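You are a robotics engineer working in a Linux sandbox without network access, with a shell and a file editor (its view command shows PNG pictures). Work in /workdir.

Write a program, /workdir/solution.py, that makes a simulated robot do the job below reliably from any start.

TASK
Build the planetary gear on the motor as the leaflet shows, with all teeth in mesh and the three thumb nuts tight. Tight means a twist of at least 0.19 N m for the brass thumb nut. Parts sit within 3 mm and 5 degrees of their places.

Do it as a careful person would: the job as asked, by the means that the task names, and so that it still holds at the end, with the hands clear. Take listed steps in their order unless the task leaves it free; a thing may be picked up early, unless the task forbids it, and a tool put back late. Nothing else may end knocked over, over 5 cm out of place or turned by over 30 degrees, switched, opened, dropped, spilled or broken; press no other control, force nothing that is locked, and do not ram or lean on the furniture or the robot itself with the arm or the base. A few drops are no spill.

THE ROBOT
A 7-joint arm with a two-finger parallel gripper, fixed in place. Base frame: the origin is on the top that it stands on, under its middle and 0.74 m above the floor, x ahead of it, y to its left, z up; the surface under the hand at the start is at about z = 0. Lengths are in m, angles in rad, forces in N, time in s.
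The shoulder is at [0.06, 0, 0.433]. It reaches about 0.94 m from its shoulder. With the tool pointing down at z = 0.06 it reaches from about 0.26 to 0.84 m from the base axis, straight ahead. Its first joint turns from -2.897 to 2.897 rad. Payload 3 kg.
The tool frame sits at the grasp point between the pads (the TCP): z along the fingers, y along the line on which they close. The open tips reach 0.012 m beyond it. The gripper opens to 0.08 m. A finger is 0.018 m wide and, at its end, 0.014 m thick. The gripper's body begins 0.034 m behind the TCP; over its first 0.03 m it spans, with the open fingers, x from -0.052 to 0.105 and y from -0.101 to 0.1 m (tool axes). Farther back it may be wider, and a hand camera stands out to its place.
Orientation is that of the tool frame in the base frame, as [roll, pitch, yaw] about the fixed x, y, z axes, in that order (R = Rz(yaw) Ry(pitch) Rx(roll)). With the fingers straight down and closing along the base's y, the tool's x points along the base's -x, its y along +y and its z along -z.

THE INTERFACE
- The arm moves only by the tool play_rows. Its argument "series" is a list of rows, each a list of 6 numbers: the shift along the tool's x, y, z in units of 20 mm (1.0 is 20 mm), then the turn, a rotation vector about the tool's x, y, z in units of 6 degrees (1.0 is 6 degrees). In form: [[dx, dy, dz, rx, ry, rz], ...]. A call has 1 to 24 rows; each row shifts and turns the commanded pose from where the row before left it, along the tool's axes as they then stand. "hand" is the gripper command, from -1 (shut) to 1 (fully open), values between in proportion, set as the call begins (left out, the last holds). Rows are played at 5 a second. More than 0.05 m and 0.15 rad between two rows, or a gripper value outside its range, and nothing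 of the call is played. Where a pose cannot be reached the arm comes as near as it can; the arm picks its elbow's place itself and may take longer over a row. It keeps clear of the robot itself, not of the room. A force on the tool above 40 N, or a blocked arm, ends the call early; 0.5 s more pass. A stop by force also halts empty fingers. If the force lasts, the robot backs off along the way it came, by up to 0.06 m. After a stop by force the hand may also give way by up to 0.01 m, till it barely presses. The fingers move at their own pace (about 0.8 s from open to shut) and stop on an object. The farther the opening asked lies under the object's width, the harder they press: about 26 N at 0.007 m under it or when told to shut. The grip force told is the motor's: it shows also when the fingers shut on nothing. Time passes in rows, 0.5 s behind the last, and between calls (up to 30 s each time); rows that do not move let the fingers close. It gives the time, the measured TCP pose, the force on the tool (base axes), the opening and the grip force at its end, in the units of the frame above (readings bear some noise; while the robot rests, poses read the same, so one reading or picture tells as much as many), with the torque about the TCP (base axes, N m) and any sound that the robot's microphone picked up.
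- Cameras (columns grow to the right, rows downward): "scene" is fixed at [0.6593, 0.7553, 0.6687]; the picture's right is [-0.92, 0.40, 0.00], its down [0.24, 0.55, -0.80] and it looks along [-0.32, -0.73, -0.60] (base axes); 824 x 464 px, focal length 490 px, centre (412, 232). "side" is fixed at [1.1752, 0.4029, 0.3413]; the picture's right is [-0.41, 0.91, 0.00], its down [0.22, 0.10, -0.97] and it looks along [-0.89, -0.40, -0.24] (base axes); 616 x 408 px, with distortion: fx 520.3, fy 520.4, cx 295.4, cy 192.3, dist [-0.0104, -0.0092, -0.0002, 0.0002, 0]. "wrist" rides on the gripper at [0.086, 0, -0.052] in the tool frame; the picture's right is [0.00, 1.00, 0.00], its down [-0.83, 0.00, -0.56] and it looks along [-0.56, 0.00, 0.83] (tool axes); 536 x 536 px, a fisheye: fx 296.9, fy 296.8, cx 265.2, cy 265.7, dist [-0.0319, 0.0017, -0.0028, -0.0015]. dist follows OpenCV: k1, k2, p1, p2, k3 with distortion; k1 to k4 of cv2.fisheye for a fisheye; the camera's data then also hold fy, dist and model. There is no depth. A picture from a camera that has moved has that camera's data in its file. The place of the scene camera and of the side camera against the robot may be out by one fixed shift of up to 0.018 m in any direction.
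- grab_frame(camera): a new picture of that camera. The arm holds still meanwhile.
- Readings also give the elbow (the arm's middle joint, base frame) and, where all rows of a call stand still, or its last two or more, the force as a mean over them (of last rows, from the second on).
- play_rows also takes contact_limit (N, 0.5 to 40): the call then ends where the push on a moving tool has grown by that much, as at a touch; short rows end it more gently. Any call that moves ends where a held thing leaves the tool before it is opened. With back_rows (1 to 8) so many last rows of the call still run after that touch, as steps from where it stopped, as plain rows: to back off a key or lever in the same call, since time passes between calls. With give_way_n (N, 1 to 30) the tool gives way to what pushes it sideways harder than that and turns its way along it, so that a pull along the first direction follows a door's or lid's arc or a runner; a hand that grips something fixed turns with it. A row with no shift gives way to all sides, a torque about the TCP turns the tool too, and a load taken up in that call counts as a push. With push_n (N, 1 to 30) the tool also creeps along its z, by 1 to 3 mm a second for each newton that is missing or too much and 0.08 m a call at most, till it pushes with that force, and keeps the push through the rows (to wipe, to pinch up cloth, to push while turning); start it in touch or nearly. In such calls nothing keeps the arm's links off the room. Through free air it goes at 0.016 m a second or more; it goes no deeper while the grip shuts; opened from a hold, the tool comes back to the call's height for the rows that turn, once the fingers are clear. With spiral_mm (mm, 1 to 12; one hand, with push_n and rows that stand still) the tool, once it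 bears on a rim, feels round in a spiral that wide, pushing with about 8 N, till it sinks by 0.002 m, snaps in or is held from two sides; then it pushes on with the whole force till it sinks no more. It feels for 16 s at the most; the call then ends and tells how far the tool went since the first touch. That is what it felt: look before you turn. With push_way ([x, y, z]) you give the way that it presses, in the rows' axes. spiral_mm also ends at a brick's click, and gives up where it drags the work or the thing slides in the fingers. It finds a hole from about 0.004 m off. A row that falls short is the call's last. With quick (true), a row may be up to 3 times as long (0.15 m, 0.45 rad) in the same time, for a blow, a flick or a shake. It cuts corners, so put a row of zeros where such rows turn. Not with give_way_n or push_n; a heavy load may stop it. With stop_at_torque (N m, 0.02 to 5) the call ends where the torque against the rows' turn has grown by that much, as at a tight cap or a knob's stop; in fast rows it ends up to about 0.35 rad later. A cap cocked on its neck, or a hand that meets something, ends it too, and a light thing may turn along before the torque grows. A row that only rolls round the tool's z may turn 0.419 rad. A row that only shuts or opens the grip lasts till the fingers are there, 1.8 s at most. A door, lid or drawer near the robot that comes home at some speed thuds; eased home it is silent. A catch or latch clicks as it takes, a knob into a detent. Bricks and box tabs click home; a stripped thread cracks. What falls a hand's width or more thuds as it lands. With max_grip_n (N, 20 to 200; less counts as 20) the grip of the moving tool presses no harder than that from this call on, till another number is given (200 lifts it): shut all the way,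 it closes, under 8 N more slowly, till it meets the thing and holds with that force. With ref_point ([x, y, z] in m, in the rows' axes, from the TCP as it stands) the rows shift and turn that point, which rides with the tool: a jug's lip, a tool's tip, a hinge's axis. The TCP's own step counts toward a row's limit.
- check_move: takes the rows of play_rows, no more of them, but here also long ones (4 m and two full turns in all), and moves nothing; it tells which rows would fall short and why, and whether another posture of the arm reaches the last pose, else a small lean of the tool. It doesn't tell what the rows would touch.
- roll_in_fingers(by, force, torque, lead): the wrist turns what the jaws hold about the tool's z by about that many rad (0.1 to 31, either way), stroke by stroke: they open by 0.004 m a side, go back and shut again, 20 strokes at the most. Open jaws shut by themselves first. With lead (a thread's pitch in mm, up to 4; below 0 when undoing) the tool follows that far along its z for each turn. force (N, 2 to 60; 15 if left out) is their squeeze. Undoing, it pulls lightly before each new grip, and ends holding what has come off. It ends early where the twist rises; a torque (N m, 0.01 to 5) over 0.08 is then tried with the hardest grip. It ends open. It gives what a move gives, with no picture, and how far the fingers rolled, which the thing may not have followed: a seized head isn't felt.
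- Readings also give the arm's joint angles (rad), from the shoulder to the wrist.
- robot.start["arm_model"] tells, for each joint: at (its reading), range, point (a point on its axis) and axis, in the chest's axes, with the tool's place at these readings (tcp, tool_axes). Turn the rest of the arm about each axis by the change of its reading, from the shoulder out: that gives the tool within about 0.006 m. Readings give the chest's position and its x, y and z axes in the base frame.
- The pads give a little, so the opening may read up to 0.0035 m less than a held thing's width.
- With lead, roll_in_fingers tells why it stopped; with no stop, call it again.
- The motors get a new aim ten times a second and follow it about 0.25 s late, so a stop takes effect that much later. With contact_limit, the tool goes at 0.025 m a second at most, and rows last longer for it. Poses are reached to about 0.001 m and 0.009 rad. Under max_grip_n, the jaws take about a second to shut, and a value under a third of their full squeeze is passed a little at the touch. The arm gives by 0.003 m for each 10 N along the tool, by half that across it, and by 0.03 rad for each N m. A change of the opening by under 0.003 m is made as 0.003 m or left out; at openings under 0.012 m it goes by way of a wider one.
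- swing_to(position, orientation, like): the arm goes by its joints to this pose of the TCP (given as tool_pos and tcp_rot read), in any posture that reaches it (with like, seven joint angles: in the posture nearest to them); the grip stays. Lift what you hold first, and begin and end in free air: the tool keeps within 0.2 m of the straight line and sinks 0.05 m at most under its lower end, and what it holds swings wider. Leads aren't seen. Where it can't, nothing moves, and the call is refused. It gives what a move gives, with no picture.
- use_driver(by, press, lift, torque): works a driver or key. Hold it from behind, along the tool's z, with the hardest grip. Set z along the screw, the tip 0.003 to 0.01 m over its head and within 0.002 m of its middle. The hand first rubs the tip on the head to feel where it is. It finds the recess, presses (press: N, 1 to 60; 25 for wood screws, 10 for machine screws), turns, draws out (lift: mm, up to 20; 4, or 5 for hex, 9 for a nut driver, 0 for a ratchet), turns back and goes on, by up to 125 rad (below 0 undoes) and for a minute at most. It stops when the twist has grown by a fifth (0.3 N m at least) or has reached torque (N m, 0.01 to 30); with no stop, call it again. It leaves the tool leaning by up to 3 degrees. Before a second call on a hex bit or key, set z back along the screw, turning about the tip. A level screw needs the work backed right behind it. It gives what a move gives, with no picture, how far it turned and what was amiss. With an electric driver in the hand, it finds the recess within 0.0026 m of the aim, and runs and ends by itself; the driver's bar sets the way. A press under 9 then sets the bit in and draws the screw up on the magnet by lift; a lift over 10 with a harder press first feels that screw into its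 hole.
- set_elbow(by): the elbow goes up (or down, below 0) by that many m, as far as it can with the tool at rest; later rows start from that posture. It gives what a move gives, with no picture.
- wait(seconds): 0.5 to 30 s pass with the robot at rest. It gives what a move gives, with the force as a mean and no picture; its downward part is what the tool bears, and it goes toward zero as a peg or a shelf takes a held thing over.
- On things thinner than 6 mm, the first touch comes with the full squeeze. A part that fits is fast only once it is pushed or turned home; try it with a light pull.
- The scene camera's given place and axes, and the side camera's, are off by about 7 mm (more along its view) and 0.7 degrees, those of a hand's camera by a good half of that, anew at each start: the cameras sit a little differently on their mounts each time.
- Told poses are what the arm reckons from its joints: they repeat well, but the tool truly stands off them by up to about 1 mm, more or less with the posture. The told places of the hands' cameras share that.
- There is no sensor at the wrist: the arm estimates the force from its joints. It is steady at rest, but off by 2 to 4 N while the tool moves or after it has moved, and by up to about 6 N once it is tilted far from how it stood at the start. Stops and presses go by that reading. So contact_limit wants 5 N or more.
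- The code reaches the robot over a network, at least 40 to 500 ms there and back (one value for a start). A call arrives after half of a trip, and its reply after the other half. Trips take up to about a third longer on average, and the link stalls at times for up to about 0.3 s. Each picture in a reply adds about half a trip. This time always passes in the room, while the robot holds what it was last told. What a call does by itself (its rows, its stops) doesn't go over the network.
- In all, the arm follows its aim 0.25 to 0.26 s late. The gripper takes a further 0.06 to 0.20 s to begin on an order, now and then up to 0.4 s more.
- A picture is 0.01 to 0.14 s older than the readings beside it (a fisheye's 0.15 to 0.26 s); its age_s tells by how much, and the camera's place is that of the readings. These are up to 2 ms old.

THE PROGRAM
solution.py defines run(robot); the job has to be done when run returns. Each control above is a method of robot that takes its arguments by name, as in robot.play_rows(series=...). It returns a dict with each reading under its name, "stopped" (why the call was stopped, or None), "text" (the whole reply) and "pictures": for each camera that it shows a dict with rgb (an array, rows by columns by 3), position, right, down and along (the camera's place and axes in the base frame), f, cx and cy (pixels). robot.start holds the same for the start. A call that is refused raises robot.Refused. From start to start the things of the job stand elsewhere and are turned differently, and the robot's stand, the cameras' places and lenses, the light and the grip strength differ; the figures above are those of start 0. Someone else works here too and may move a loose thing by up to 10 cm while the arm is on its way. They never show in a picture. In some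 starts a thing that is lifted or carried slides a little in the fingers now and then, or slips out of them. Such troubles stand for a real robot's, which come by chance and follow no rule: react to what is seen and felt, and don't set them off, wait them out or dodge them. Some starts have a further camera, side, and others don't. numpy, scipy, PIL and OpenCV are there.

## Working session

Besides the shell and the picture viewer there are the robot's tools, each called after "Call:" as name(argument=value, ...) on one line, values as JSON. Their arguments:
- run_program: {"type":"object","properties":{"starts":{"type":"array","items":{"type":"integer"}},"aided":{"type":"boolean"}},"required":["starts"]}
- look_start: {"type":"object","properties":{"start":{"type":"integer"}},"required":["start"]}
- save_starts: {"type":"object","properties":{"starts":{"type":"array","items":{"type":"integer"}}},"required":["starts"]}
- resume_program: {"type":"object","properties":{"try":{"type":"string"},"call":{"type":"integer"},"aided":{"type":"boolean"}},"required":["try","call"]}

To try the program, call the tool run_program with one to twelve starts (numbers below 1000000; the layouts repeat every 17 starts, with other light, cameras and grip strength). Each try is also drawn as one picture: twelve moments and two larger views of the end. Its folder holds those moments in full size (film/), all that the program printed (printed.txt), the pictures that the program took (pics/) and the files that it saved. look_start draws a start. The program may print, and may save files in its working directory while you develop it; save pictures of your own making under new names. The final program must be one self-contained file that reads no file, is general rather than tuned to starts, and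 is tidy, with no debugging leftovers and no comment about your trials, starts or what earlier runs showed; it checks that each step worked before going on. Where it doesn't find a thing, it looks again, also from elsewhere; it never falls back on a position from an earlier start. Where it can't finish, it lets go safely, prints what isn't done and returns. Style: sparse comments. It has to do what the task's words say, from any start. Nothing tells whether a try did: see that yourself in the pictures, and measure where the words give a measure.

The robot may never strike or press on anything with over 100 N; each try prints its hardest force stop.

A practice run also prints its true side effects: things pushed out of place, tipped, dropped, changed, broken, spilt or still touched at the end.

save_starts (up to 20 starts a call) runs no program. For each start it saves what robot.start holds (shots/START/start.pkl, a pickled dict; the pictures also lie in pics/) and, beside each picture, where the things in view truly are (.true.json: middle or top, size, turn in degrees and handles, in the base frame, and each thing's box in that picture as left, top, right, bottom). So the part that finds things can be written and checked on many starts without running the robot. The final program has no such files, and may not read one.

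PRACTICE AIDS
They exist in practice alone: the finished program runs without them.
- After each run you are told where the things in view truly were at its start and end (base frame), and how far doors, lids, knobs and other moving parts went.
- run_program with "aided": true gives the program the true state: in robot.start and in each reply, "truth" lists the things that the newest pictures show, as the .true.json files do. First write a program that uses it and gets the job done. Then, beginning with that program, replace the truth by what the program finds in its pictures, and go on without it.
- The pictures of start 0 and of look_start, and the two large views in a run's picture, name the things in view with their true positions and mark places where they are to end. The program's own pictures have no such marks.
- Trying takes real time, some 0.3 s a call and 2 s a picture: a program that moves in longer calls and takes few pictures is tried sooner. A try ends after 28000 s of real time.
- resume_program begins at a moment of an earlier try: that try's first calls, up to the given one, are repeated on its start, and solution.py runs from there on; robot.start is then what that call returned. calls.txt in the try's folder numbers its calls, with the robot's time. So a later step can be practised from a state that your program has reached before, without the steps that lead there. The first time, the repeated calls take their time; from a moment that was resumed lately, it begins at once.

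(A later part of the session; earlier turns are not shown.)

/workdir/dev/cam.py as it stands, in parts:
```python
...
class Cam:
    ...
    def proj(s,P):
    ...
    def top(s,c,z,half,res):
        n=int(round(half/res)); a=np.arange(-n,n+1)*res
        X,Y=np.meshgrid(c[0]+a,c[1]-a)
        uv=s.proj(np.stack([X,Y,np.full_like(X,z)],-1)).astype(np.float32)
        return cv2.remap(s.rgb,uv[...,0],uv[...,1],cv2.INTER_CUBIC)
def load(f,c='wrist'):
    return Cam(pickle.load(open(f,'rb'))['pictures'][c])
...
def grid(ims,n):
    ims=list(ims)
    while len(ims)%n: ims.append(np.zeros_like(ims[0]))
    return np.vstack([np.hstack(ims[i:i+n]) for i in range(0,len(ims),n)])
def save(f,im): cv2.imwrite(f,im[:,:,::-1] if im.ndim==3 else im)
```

Call:
run_program(starts=[0], aided=true)

```text
start 0: the program ran to its end; ended at 136 s after 103 calls; force stops 1, the hardest at 40 N; side effects: none; picture: runs/004_start0/film.png
truly, at the start (base frame, m): sun gear middle [0.316, -0.211, 0.009], turned 52.0 degrees; ring gear middle [0.435, 0.219, 0.009], turned 69.0 degrees; retainer middle [0.554, 0.32, 0.005], turned 36.0 degrees; brass bush middle [0.462, -0.101, 0.01], turned 77.0 degrees; planet gear middle [0.504, 0.095, 0.009], turned -175.0 degrees; brass bush middle [0.346, -0.138, 0.01], turned 117.0 degrees; planet gear middle [0.023, -0.267, 0.009], turned 117.0 degrees; brass bush middle [0.235, -0.106, 0.01], turned -149.0 degrees; planet gear middle [0.17, 0.067, 0.009], turned -121.0 degrees; brass thumb nut middle [0.403, -0.137, 0.007], turned -133.0 degrees; brass thumb nut middle [0.197, -0.169, 0.007], turned -7.0 degrees; brass thumb nut middle [0.234, -0.307, 0.007], turned -136.0 degrees; leaflet middle [0.637, -0.213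, 0.133], turned -131.0 degrees
truly, at the end (base frame, m): sun gear middle [0.316, -0.211, 0.009], turned 52.0 degrees; ring gear middle [0.435, 0.219, 0.009], turned 69.0 degrees; retainer middle [0.554, 0.32, 0.005], turned 36.0 degrees; brass bush middle [0.462, -0.101, 0.01], turned 77.0 degrees; planet gear middle [0.504, 0.095, 0.009], turned -175.0 degrees; brass bush middle [0.346, -0.138, 0.01], turned 117.0 degrees; planet gear middle [0.023, -0.267, 0.009], turned 117.0 degrees; brass bush middle [0.235, -0.106, 0.01], turned -149.0 degrees; planet gear middle [0.17, 0.067, 0.009], turned -121.0 degrees; brass thumb nut middle [0.403, -0.137, 0.007], turned -133.0 degrees; brass thumb nut middle [0.197, -0.169, 0.007], turned -7.0 degrees; brass thumb nut middle [0.234, -0.307, 0.007], turned -136.0 degrees; leaflet middle [0.637, -0.213, 0.133], turned -131.0 degrees
 0.095 0.2  ] err [ 1.2 -0.2  0.7] [ 0.26  0.11 -0.07] F [1.4, 0.1, 1.4] q [-0.592, 0.265, 0.738, 2.531, -0.412, 0.45, 2.072] t 86.6
go [0.52 0.11 0.15] err [-0.8 -0.5 -0.1] [ 0.21 -0.   -0.24] F [0.5, -0.2, 0.3] q [-0.141, 0.391, 0.316, 2.456, -0.367, 0.335, 2.066] t 87.8
go [0.4 0.  0.2] err [-0.2  0.4  0. ] [-0.02 -0.4  -0.21] F [0.6, 0.0, 2.0] q [-0.607, -0.066, 0.649, 2.915, 0.148, 0.276, -0.105] t 92.6
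go [ 0.316 -0.211  0.2  ] err [-1.4  0.4  0. ] [-0.21  0.17  0.21] F [0.4, 0.7, 0.8] q [-0.883, -0.075, 0.208, 2.937, 0.054, 0.283, -0.726] t 94.5
go [ 0.316 -0.211  0.04 ] err [0.1 0.  0. ] [-0.09  0.29  0.21] F [-0.7, -0.5, 1.0] q [-0.609, 0.637, -0.159, 2.726, -0.414, -0.229, -0.332] t 96.3
go [ 0.3752 -0.211   0.0466] err [0.2 0.1 0.5] [ 0.17 -0.23  0.08] F [0.8, 0.5, 1.0] q [-0.417, 0.613, -0.115, 2.433, -0.295, 0.461, -0.234] t 99.4
go [ 0.316 -0.211  0.04 ] err [-0.7 -0.2 -0.1] [ 0.09 -0.11  0.1 ] F [2.1, 0.5, 0.7] q [-0.757, 0.639, 0.145, 2.731, 0.382, -0.239, 0.559] t 104.2
go [ 0.316  -0.2702  0.0466] err [ 0.9  0.3 -0.4] [ 0.11 -0.11 -0.49] F [-0.6, 0.2, 1.7] q [-1.161, 0.623, 0.246, 2.473, 0.23, 0.394, 0.398] t 107.3
go [ 0.234 -0.307  0.04 ] err [-0.1  0.8  0.1] [0.21 0.17 0.1 ] F [0.9, 0.7, 1.0] q [-1.068, 0.63, 0.054, 2.69, 0.185, -0.175, 0.365] t 110.4
go [ 0.234  -0.3662  0.0426] err [-0.2 -0.8  0.4] [-0.01  0.17 -0.06] F [-0.5, 0.6, 0.7] q [-1.307, 0.66, 0.122, 2.328, 0.134, 0.538, 0.243] t 113.3
go [ 0.234 -0.307  0.04 ] err [ 0.4  0.  -0.3] [-0.03 -0.23  0.09] F [0.2, -0.2, -0.1] q [-1.009, 0.644, -0.164, 2.656, -0.586, -0.183, -0.56] t 118.1
go [ 0.2932 -0.307   0.0426] err [-0.3 -0.6 -0.8] [-0.17  0.06  0.19] F [1.8, 0.5, 0.6] q [-0.66, 0.637, -0.187, 2.433, -0.475, 0.4, -0.354] t 121.2
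go [ 0.346 -0.138  0.04 ] err [-0.3  0.6 -0.4] [ 0.38  0.11 -0.32] F [-0.9, 0.8, 0.4] q [-0.271, 0.663, -0.281, 2.745, -0.593, -0.3, -0.274] t 124.6
go [ 0.4016 -0.1177  0.0476] err [-0.2 -0.7 -0. ] [-0.03  0.17  0.29] F [1.4, 0.0, -1.8] q [-0.201, 0.593, -0.087, 2.484, -0.449, 0.436, -0.183] t 127.6
go [ 0.346 -0.138  0.04 ] err [1.  0.4 0. ] [ 0.09 -0.4  -0.31] F [0.7, -1.3, 0.3] q [-0.188, 0.702, -0.414, 2.683, -0.946, -0.333, -0.646] t 131.1
STOP stopped in row 3: the force on the tool passed its limit at 40 N (the readings are from after the stop); the commanded pose is now the measured one
go [ 0.3756 -0.0867  0.0476] err [ -6.2 -11.9  -2.4] [-0.26 -4.93  0.46] F [0.4, 0.5, 1.6] q [0.272, 0.649, -0.496, 2.677, -0.707, -0.002, -0.483] t 134.3
```

```bash
cd /workdir; head -30 runs/004_start0/printed.txt; cd dev; python3 -c "
from cam import *
ims=[]
for i in range(11):
    c=load(f'../runs/004_start0/m{i}.pkl'); ims.append(c.rgb)
ims.append(load('../runs/004_start0/busht1.pkl').rgb)
save('a.png',grid(ims,4))
"
```

```text
go [0.4  0.   0.25] err [-0.4 -0.1 -0.1] [ 0.09 -0.   -0.02] F [1.3, -0.5, 0.0] q [-0.33, -0.267, 0.384, 2.911, 0.209, 0.489, -0.143] t 2.5
go [0.411 0.017 0.135] err [ 0.8  0.3 -0.7] [0.09 0.11 0.22] F [0.3, -0.9, -0.5] q [-0.169, 0.255, 0.12, 2.817, -0.375, 0.079, 1.897] t 5.6
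go [0.411 0.017 0.135] err [-0.3  0.4  0.4] [-0.02 -0.11 -0.56] F [-0.1, -0.3, 0.3] q [-0.29, 0.258, 0.199, 2.806, -0.562, 0.096, 1.239] t 9.2
go [0.411 0.017 0.135] err [ 0.1 -0.2 -0.4] [-0.32 -0.29  0.21] F [0.7, 0.3, -0.5] q [-0.49, 0.286, 0.342, 2.779, -0.799, 0.126, 0.639] t 12.7
go [0.411 0.017 0.135] err [ 0.   0.1 -0.1] [-0.02  0.29  0.1 ] F [0.5, -0.5, -0.3] q [-0.648, 0.311, 0.48, 2.758, -0.923, 0.183, -0.054] t 16.3
go [0.411 0.017 0.135] err [ 0.6 -0.4 -0.3] [-0.02  0.11 -0.33] F [1.7, -1.5, 0.2] q [-0.815, 0.353, 0.618, 2.737, -1.065, 0.232, -0.747] t 19.8
go [0.411 0.017 0.135] err [-0.5 -0.5  0.8] [-0.32 -0.17  0.38] F [0.9, -0.3, 0.5] q [-0.963, 0.394, 0.752, 2.726, -1.143, 0.295, -1.473] t 23.4
go [0.411 0.017 0.135] err [0.  0.3 0.5] [ 0.21  0.29 -0.  ] F [0.4, 0.7, -0.1] q [-1.073, 0.45, 0.841, 2.714, -1.248, 0.344, -2.197] t 27.0
go [0.3559 0.017  0.1358] err [ 0.2  0.1 -0.3] [-0.08  0.11  0.1 ] F [0.9, 0.5, -0.9] q [-1.379, 0.501, 1.047, 2.859, -2.623, 0.466, -1.0] t 30.2
go [0.411  0.0721 0.1358] err [ 0.  -0.1 -0.2] [-0.19  0.   -0.14] F [0.2, -0.2, -1.4] q [-0.956, 0.749, 1.159, 2.592, -1.44, 1.138, -0.168] t 35.1
go [0.4661 0.017  0.1358] err [0.4 0.5 0. ] [-0.04 -0.17  0.03] F [1.1, 0.3, 0.4] q [-1.094, 0.859, 1.051, 2.3, -0.848, 1.105, 0.635] t 39.9
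go [ 0.411  -0.0381  0.1358] err [-1.  -0.8  0. ] [-0.07 -0.06  0.09] F [1.2, 0.9, 1.3] q [-1.529, 0.653, 0.977, 2.737, -0.532, 0.316, 1.515] t 44.7
go [0.4  0.   0.22] err [0.4 0.6 0.1] [-0.21  0.   -0.38] F [0.4, -1.7, -0.6] q [-1.913, 0.538, 1.679, 2.833, -1.016, 0.639, 0.689] t 49.5
go [0.435 0.219 0.2  ] err [ 0.2  0.4 -0.5] [0.02 0.   0.13] F [1.6, 0.3, -1.3] q [-0.918, 0.747, 1.309, 2.515, -1.157, 0.799, -0.257] t 52.6
go [0.435 0.219 0.06 ] err [-0.8 -0.9 -0.4] [0.02 0.11 0.13] F [0.9, 0.8, 0.9] q [-0.597, 0.995, 0.871, 2.351, -1.559, 0.698, -0.037] t 54.3
go [0.435  0.2783 0.0766] err [ 1.2 -0.5  0.9] [-0.16 -0.    0.17] F [1.7, -0.4, -2.7] q [-0.225, 0.979, 0.904, 2.135, -1.274, 1.15, 0.003] t 57.3
go [0.435 0.219 0.06 ] err [-0.3  0.1 -0.4] [-0.09  0.17 -0.21] F [0.0, 0.3, 1.2] q [-0.476, 0.894, 0.764, 2.349, -1.468, 0.571, 1.513] t 62.1
go [0.4943 0.219  0.0766] err [-0.1  0.6  0.1] [ 0.18  0.06 -0.35] F [1.5, 0.0, 0.6] q [-0.539, 1.084, 0.92, 2.033, -0.871, 1.007, 0.937] t 65.0
go [0.554 0.32  0.06 ] err [ 1.1 -0.7  0.2] [-0.03  0.11  0.32] F [1.3, -0.1, 0.6] q [-0.229, 1.089, 0.787, 1.873, -1.18, 0.745, 1.272] t 68.0
go [0.6133 0.32   0.0686] err [-0.9  1.1  0.7] [ 0.05 -0.11 -0.19] F [1.2, 0.7, 0.2] q [-0.162, 1.328, 0.904, 1.36, -0.784, 1.253, 0.829] t 70.9
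go [0.554 0.32  0.06 ] err [ 0.  -0.5 -0.5] [ 0.09  0.11 -0.16] F [1.2, 0.4, 0.6] q [-0.354, 1.229, 0.942, 1.862, -1.363, 0.894, -0.251] t 75.6
go [0.554  0.3793 0.0686] err [ 1.3 -1.  -0.2] [-0.02  0.    0.27] F [1.3, -1.7, -0.7] q [0.051, 1.239, 0.88, 1.511, -1.222, 1.337, -0.227] t 78.6
go [0.5 0.2 0.2] err [-1.   0.3 -0.8] [-0.09 -0.34  0.21] F [0.5, 1.5, -0.5] q [-0.82, 0.682, 1.166, 2.379, -1.025, 0.745, 1.127] t 83.3
go [0.504 0.095 0.2  ] err [ 1.2 -0.2  0.7] [ 0.26  0.11 -0.07] F [1.4, 0.1, 1.4] q [-0.592, 0.265, 0.738, 2.531, -0.412, 0.45, 2.072] t 86.6
go [0.52 0.11 0.15] err [-0.8 -0.5 -0.1] [ 0.21 -0.   -0.24] F [0.5, -0.2, 0.3] q [-0.141, 0.391, 0.316, 2.456, -0.367, 0.335, 2.066] t 87.8
go [0.4 0.  0.2] err [-0.2  0.4  0. ] [-0.02 -0.4  -0.21] F [0.6, 0.0, 2.0] q [-0.607, -0.066, 0.649, 2.915, 0.148, 0.276, -0.105] t 92.6
go [ 0.316 -0.211  0.2  ] err [-1.4  0.4  0. ] [-0.21  0.17  0.21] F [0.4, 0.7, 0.8] q [-0.883, -0.075, 0.208, 2.937, 0.054, 0.283, -0.726] t 94.5
go [ 0.316 -0.211  0.04 ] err [0.1 0.  0. ] [-0.09  0.29  0.21] F [-0.7, -0.5, 1.0] q [-0.609, 0.637, -0.159, 2.726, -0.414, -0.229, -0.332] t 96.3
go [ 0.3752 -0.211   0.0466] err [0.2 0.1 0.5] [ 0.17 -0.23  0.08] F [0.8, 0.5, 1.0] q [-0.417, 0.613, -0.115, 2.433, -0.295, 0.461, -0.234] t 99.4
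go [ 0.316 -0.211  0.04 ] err [-0.7 -0.2 -0.1] [ 0.09 -0.11  0.1 ] F [2.1, 0.5, 0.7] q [-0.757, 0.639, 0.145, 2.731, 0.382, -0.239, 0.559] t 104.2
```

View /workdir/dev/a.png

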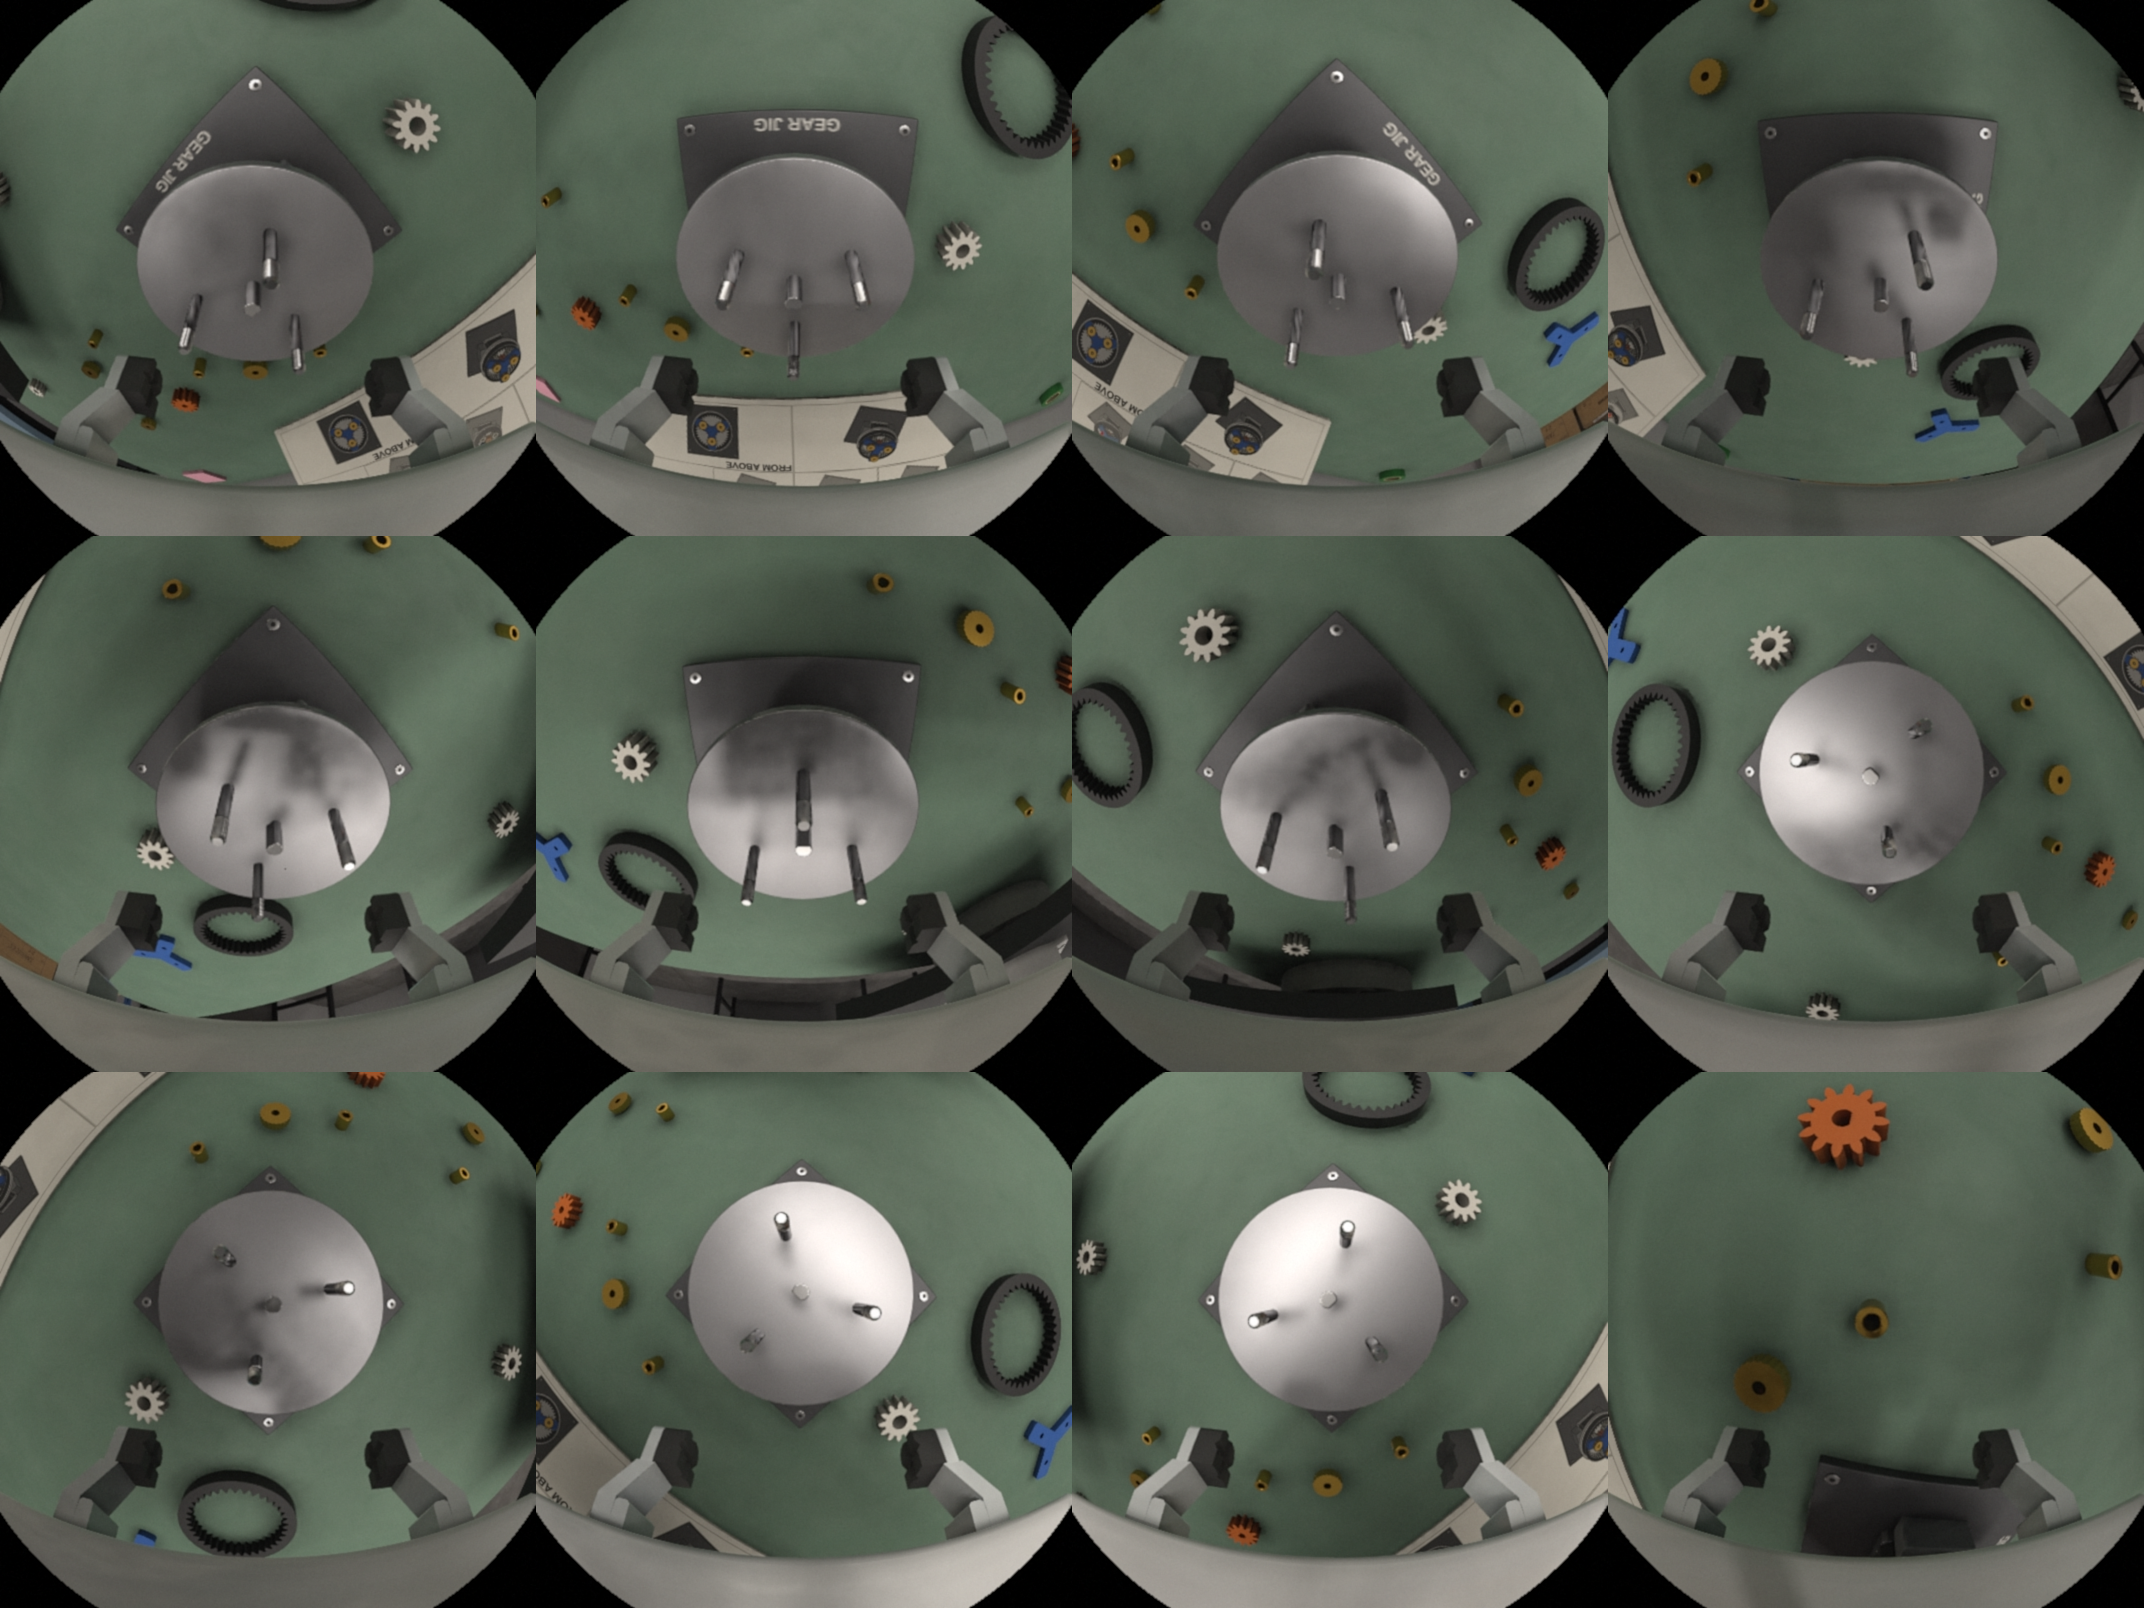

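View /workdir/runs/004_start0/film.png

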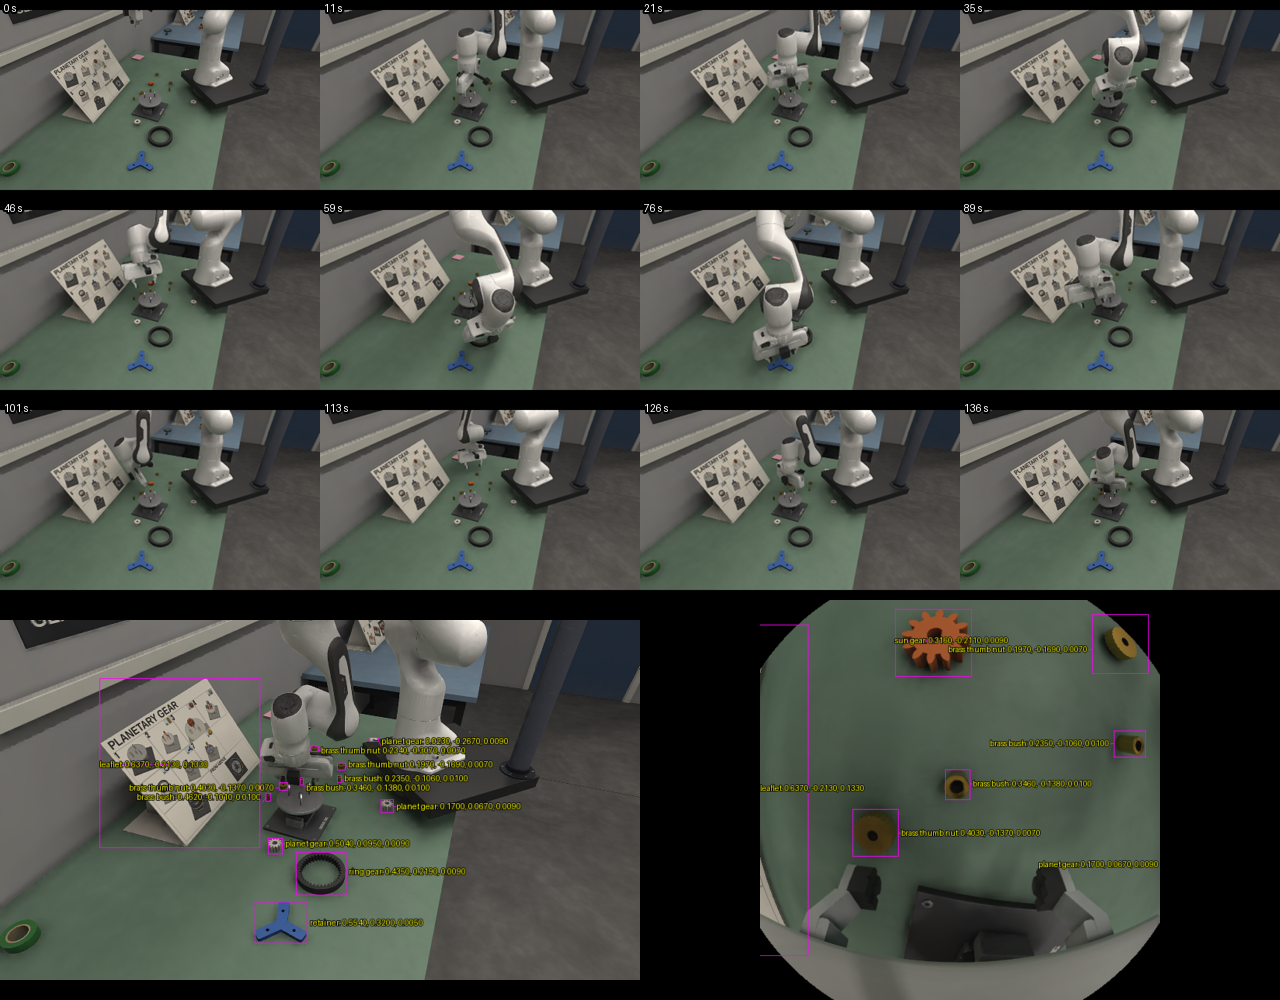

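```bash
cd /workdir/dev; python3 -c "
from cam import *
D='../runs/004_start0/'
ims=[]
for n,c,z,h in [('sun',(0.316,-0.211),0.018,0.026),('nut',(0.234,-0.307),0.014,0.026),('bush',(0.346,-0.138),0.019,0.026)]:
    for k in ('0','1','t0','t1'):
        ims.append(load(D+n+k+'.pkl').top(c,z,h,h/200))
for n,c,z,h in [('ring',(0.435,0.219),0.018,0.07),('ret',(0.554,0.32),0.01,0.07)]:
    for k in ('0','t0'):
        ims.append(load(D+n+k+'.pkl').top(c,z,h,h/200))
save('a.png',grid(ims,4))
ims=[]
for i in range(11):
    c=load(D+f'm{i}.pkl'); uv=c.proj([0.411,0.017,0.085]).astype(int)
    ims.append(cv2.resize(c.rgb[uv[1]-90:uv[1]+90,uv[0]-90:uv[0]+90],None,fx=2.8,fy=2.8,interpolation=cv2.INTER_CUBIC))
save('b.png',grid(ims,4))
"
```

```text
(no output)
```

View /workdir/dev/a.png

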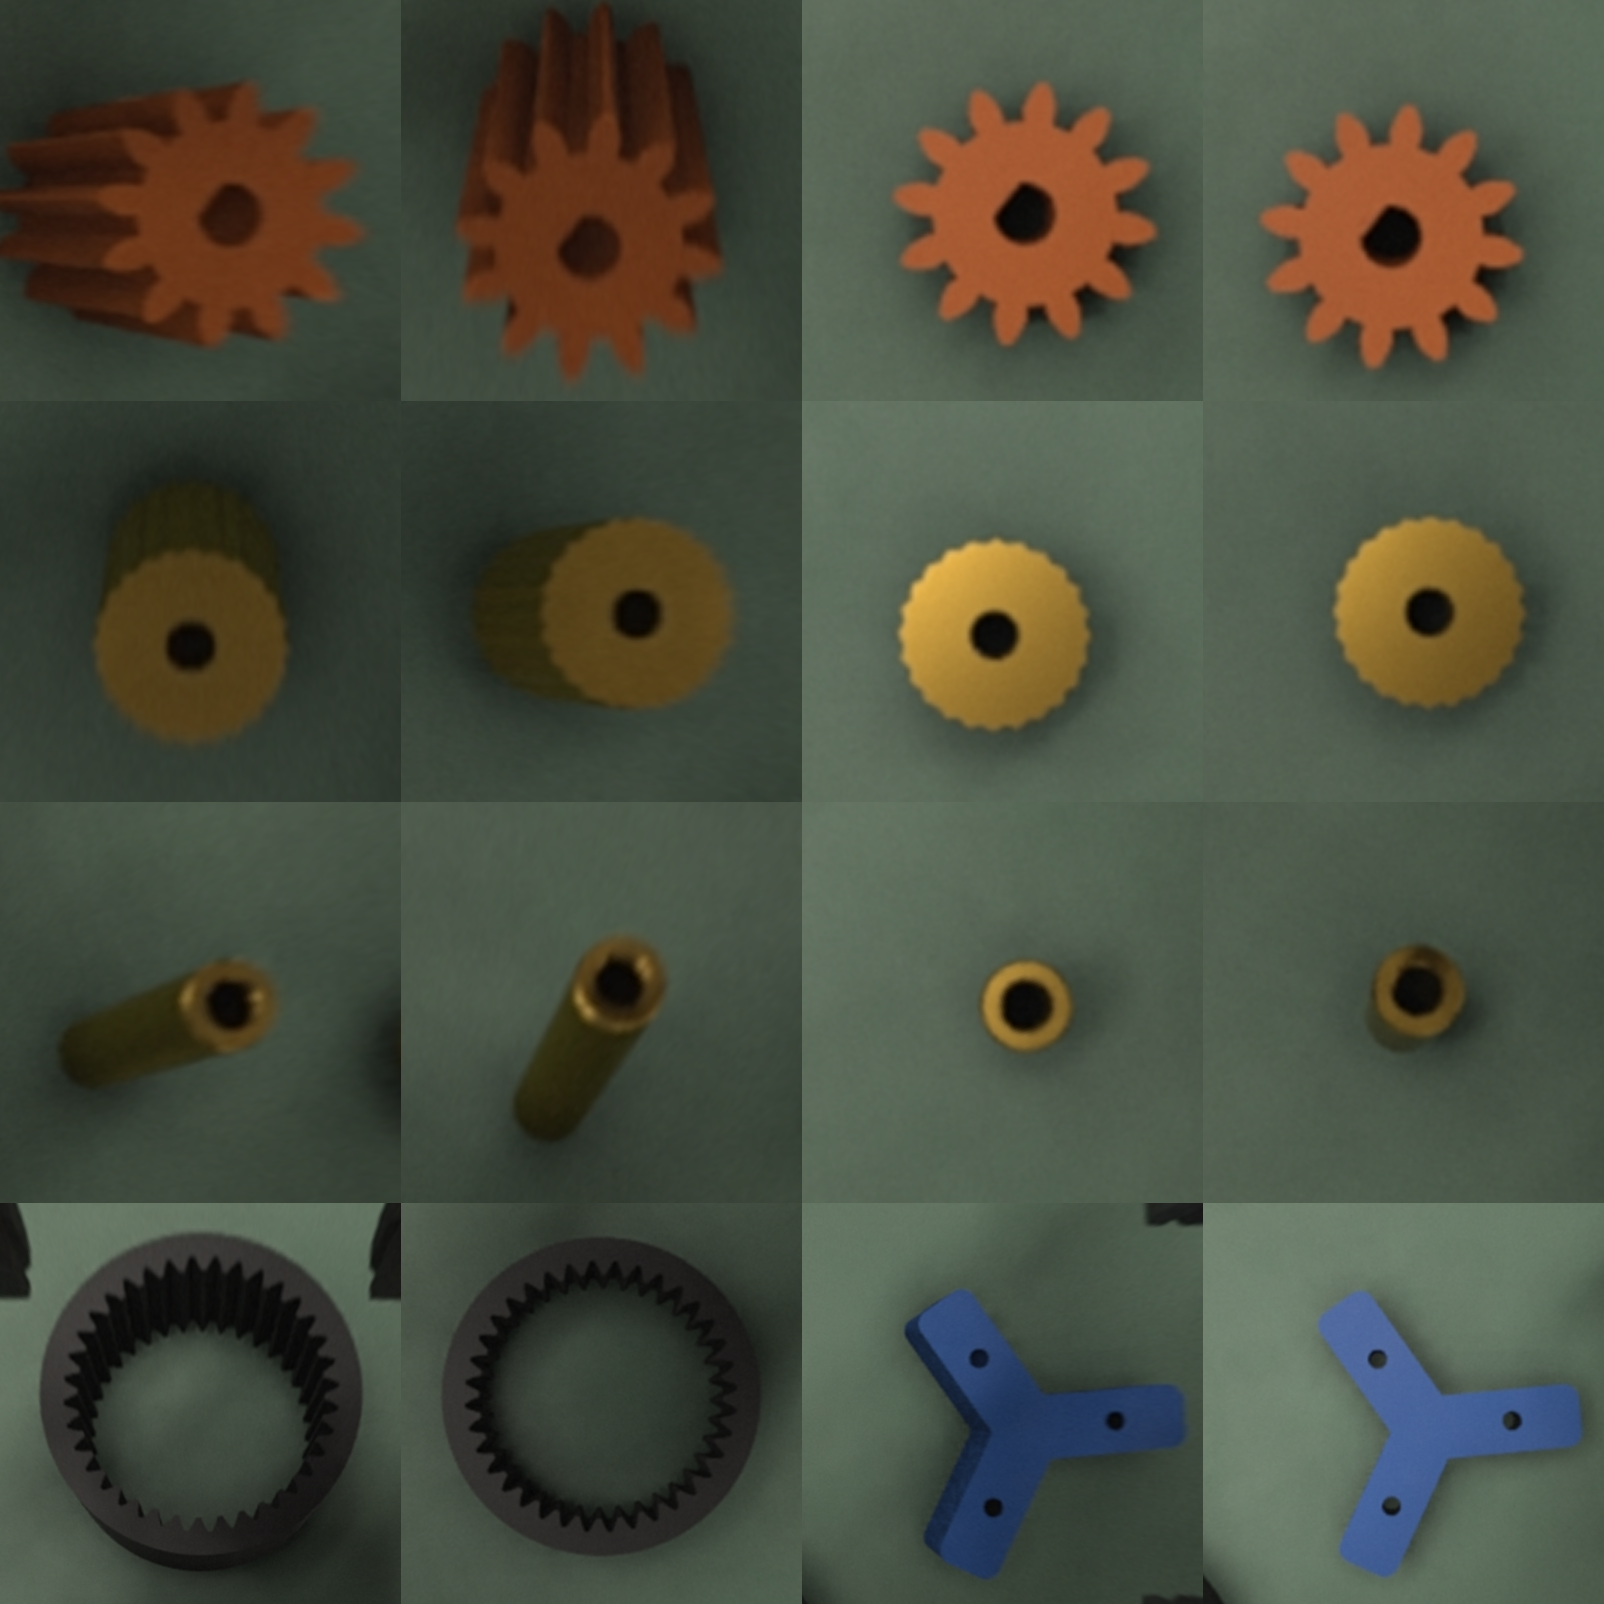

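View /workdir/dev/b.png

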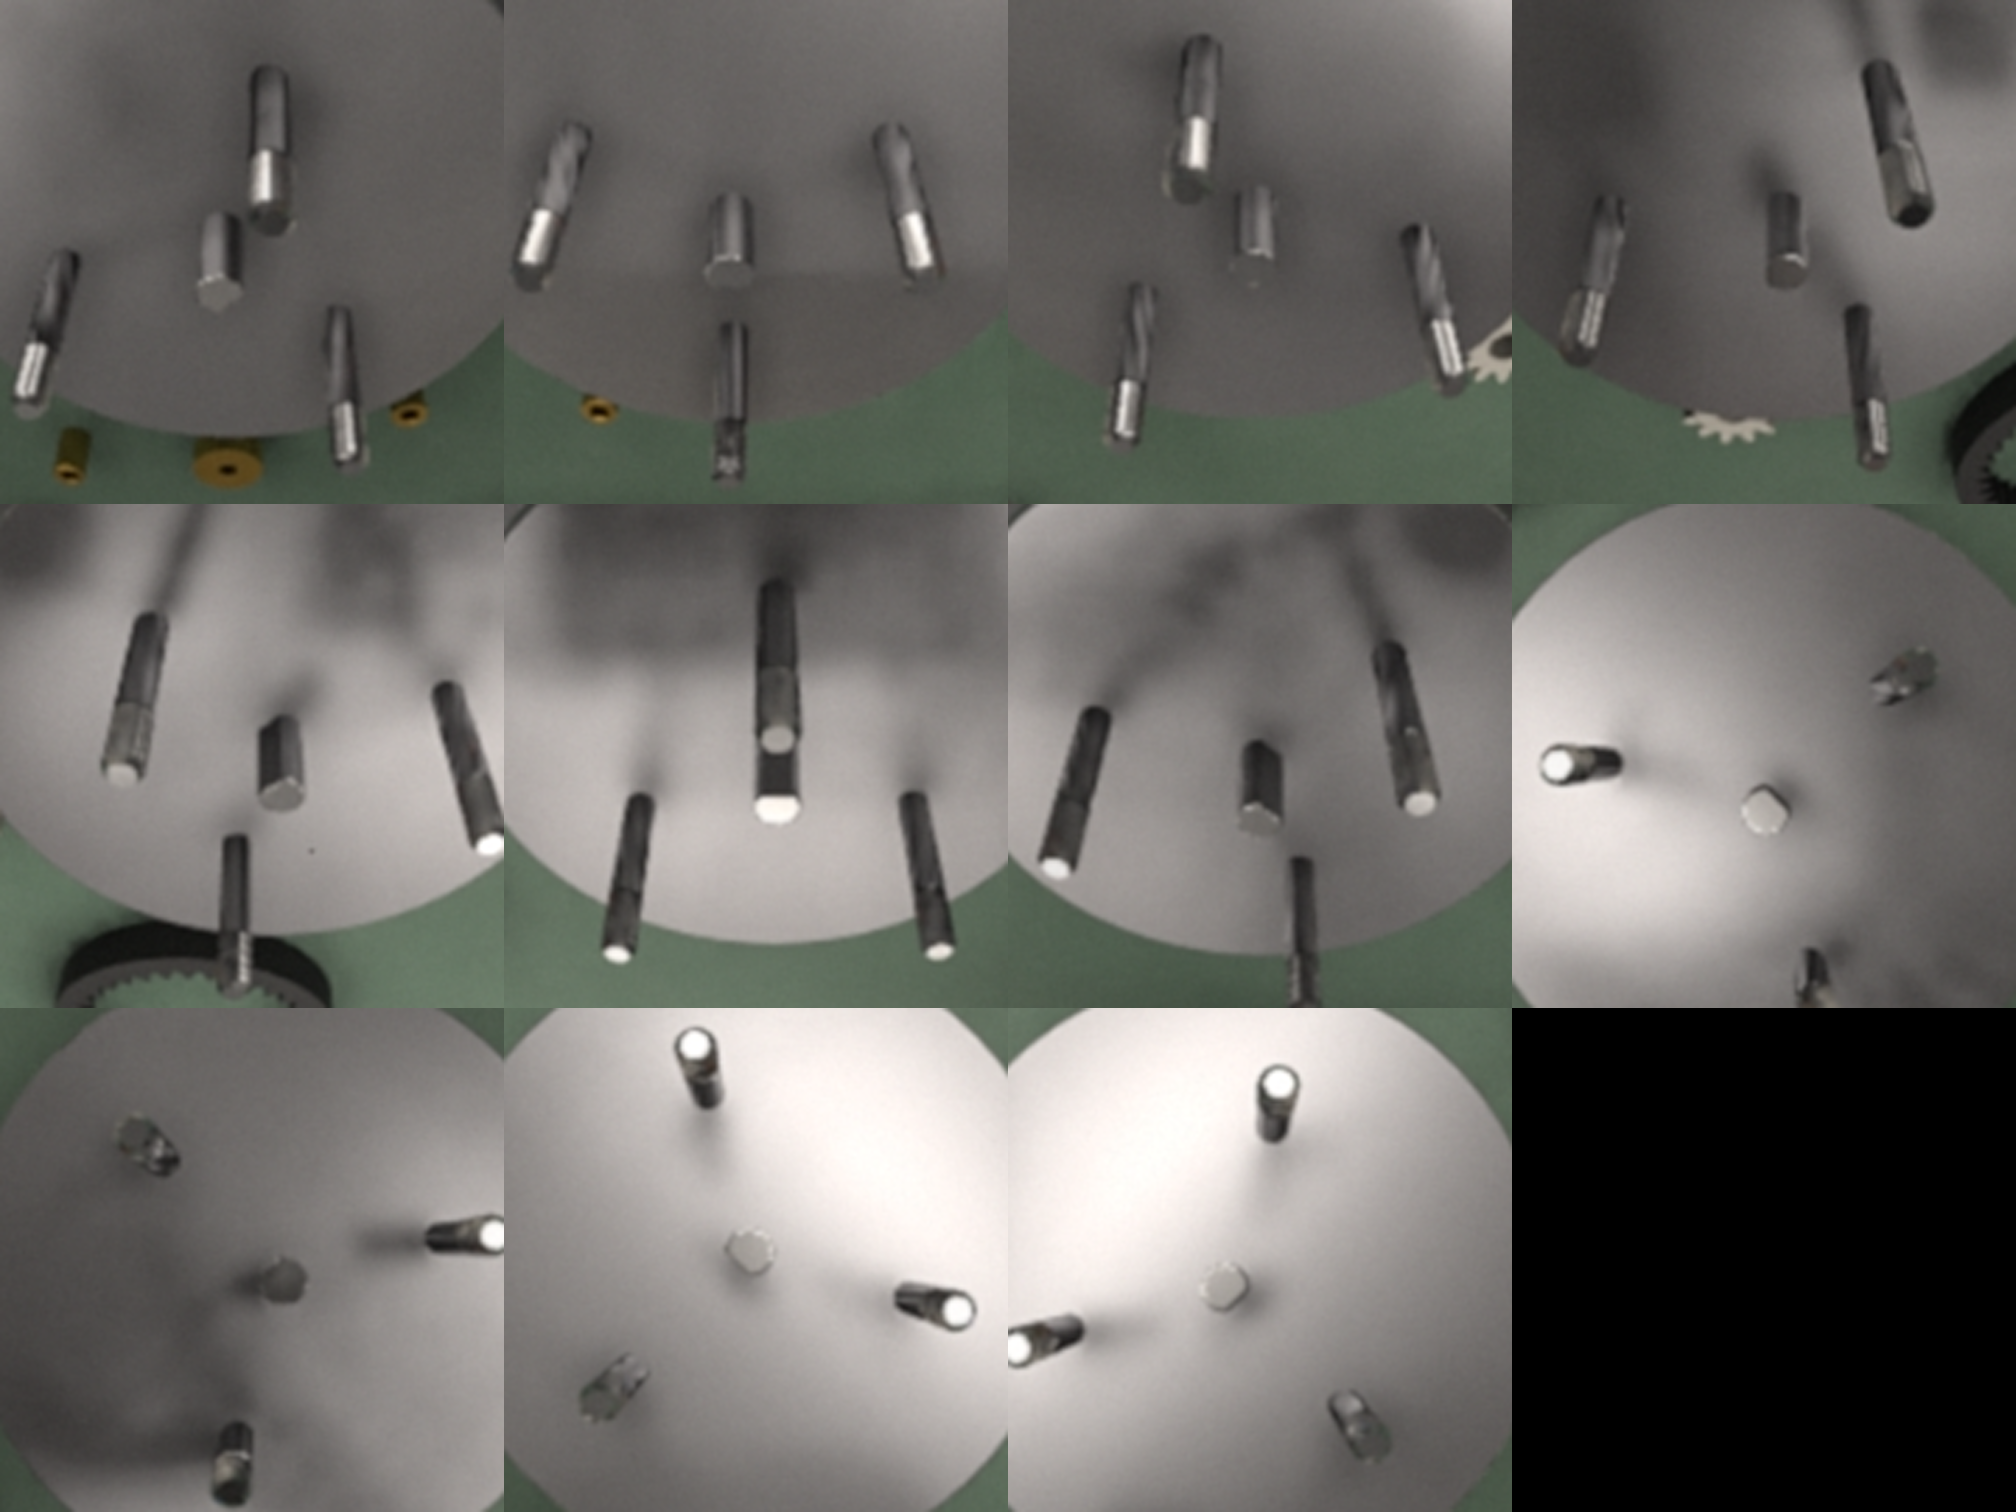

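```bash
cd /workdir/dev; cat > jig0.py <<'E'
from cam import *
from scipy.optimize import least_squares
from scipy.spatial.transform import Rotation as Rot
from scipy import ndimage as ndi
import copy,sys
D='../runs/004_start0/'
cams=[load(D+f'm{i}.pkl') for i in range(11)]
def adj(c,h):
    d=copy.copy(c); d.p=c.p+c.R@h[:3]; d.R=c.R@Rot.from_rotvec(h[3:6]).as_matrix(); return d
# screws by hand then refined
pts={0:[(255,84),(128,230),(388,230)],1:[(689-536,130),(905-536,129)],2:[(1337-1072,76),(1206-1072,226),(1469-1072,222)],3:[(1770-1608,133),(1985-1608,133)],
4:[(273,624-536),(142,769-536),(400,769-536)],5:[(695-536,678-536),(908-536,677-536)],6:[(1336-1072,630-536),(1208-1072,772-536),(1465-1072,773-536)],
7:[(1872-1608,647-536),(1749-1608,772-536),(1994-1608,772-536),(1871-1608,890-536)],8:[(270,1178-1072),(146,1302-1072),(392,1304-1072),(268,1422-1072)],
9:[(801-536,1171-1072),(678-536,1294-1072),(924-536,1296-1072),(799-536,1415-1072)],10:[(1332-1072,1176-1072),(1210-1072,1300-1072),(1454-1072,1300-1072),(1331-1072,1420-1072)]}
def scr(x): 
    a=x[2]+np.pi/4+np.arange(4)*np.pi/2
    return np.c_[x[0]+x[3]*2**.5*np.cos(a),x[1]+x[3]*2**.5*np.sin(a),np.full(4,x[4])]
def res(v):
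    r=[]
    for i,ps in pts.items():
        uv=adj(cams[i],v[5:]).proj(scr(v))
        for p in ps:
            d=uv-p; r+=list(d[np.argmin((d**2).sum(1))])
    return np.array(r)
s=least_squares(res,np.r_[0.411,0.017,np.radians(45),0.065,0.006,np.zeros(6)],x_scale=1e-3)
print(s.x.round(5),np.degrees(s.x[2]),np.std(s.fun))
np.save('h0.npy',s.x)
ims=[adj(cams[i],s.x[5:]).top(s.x[:2],z,0.11,0.11/300) for i,z in((0,0.006),(3,0.006),(9,0.006),(2,0.074),(5,0.074),(9,0.074))]
save('a.png',grid(ims,3))
E
python3 jig0.py
```

```text
[ 4.0578e-01  1.6530e-02  7.8737e-01  6.4200e-02  8.9200e-03  4.9000e-04
 -4.3300e-03  4.2100e-03 -2.4000e-04  1.0600e-03 -2.6000e-03] 45.11300922201639 0.5217644666513466
```

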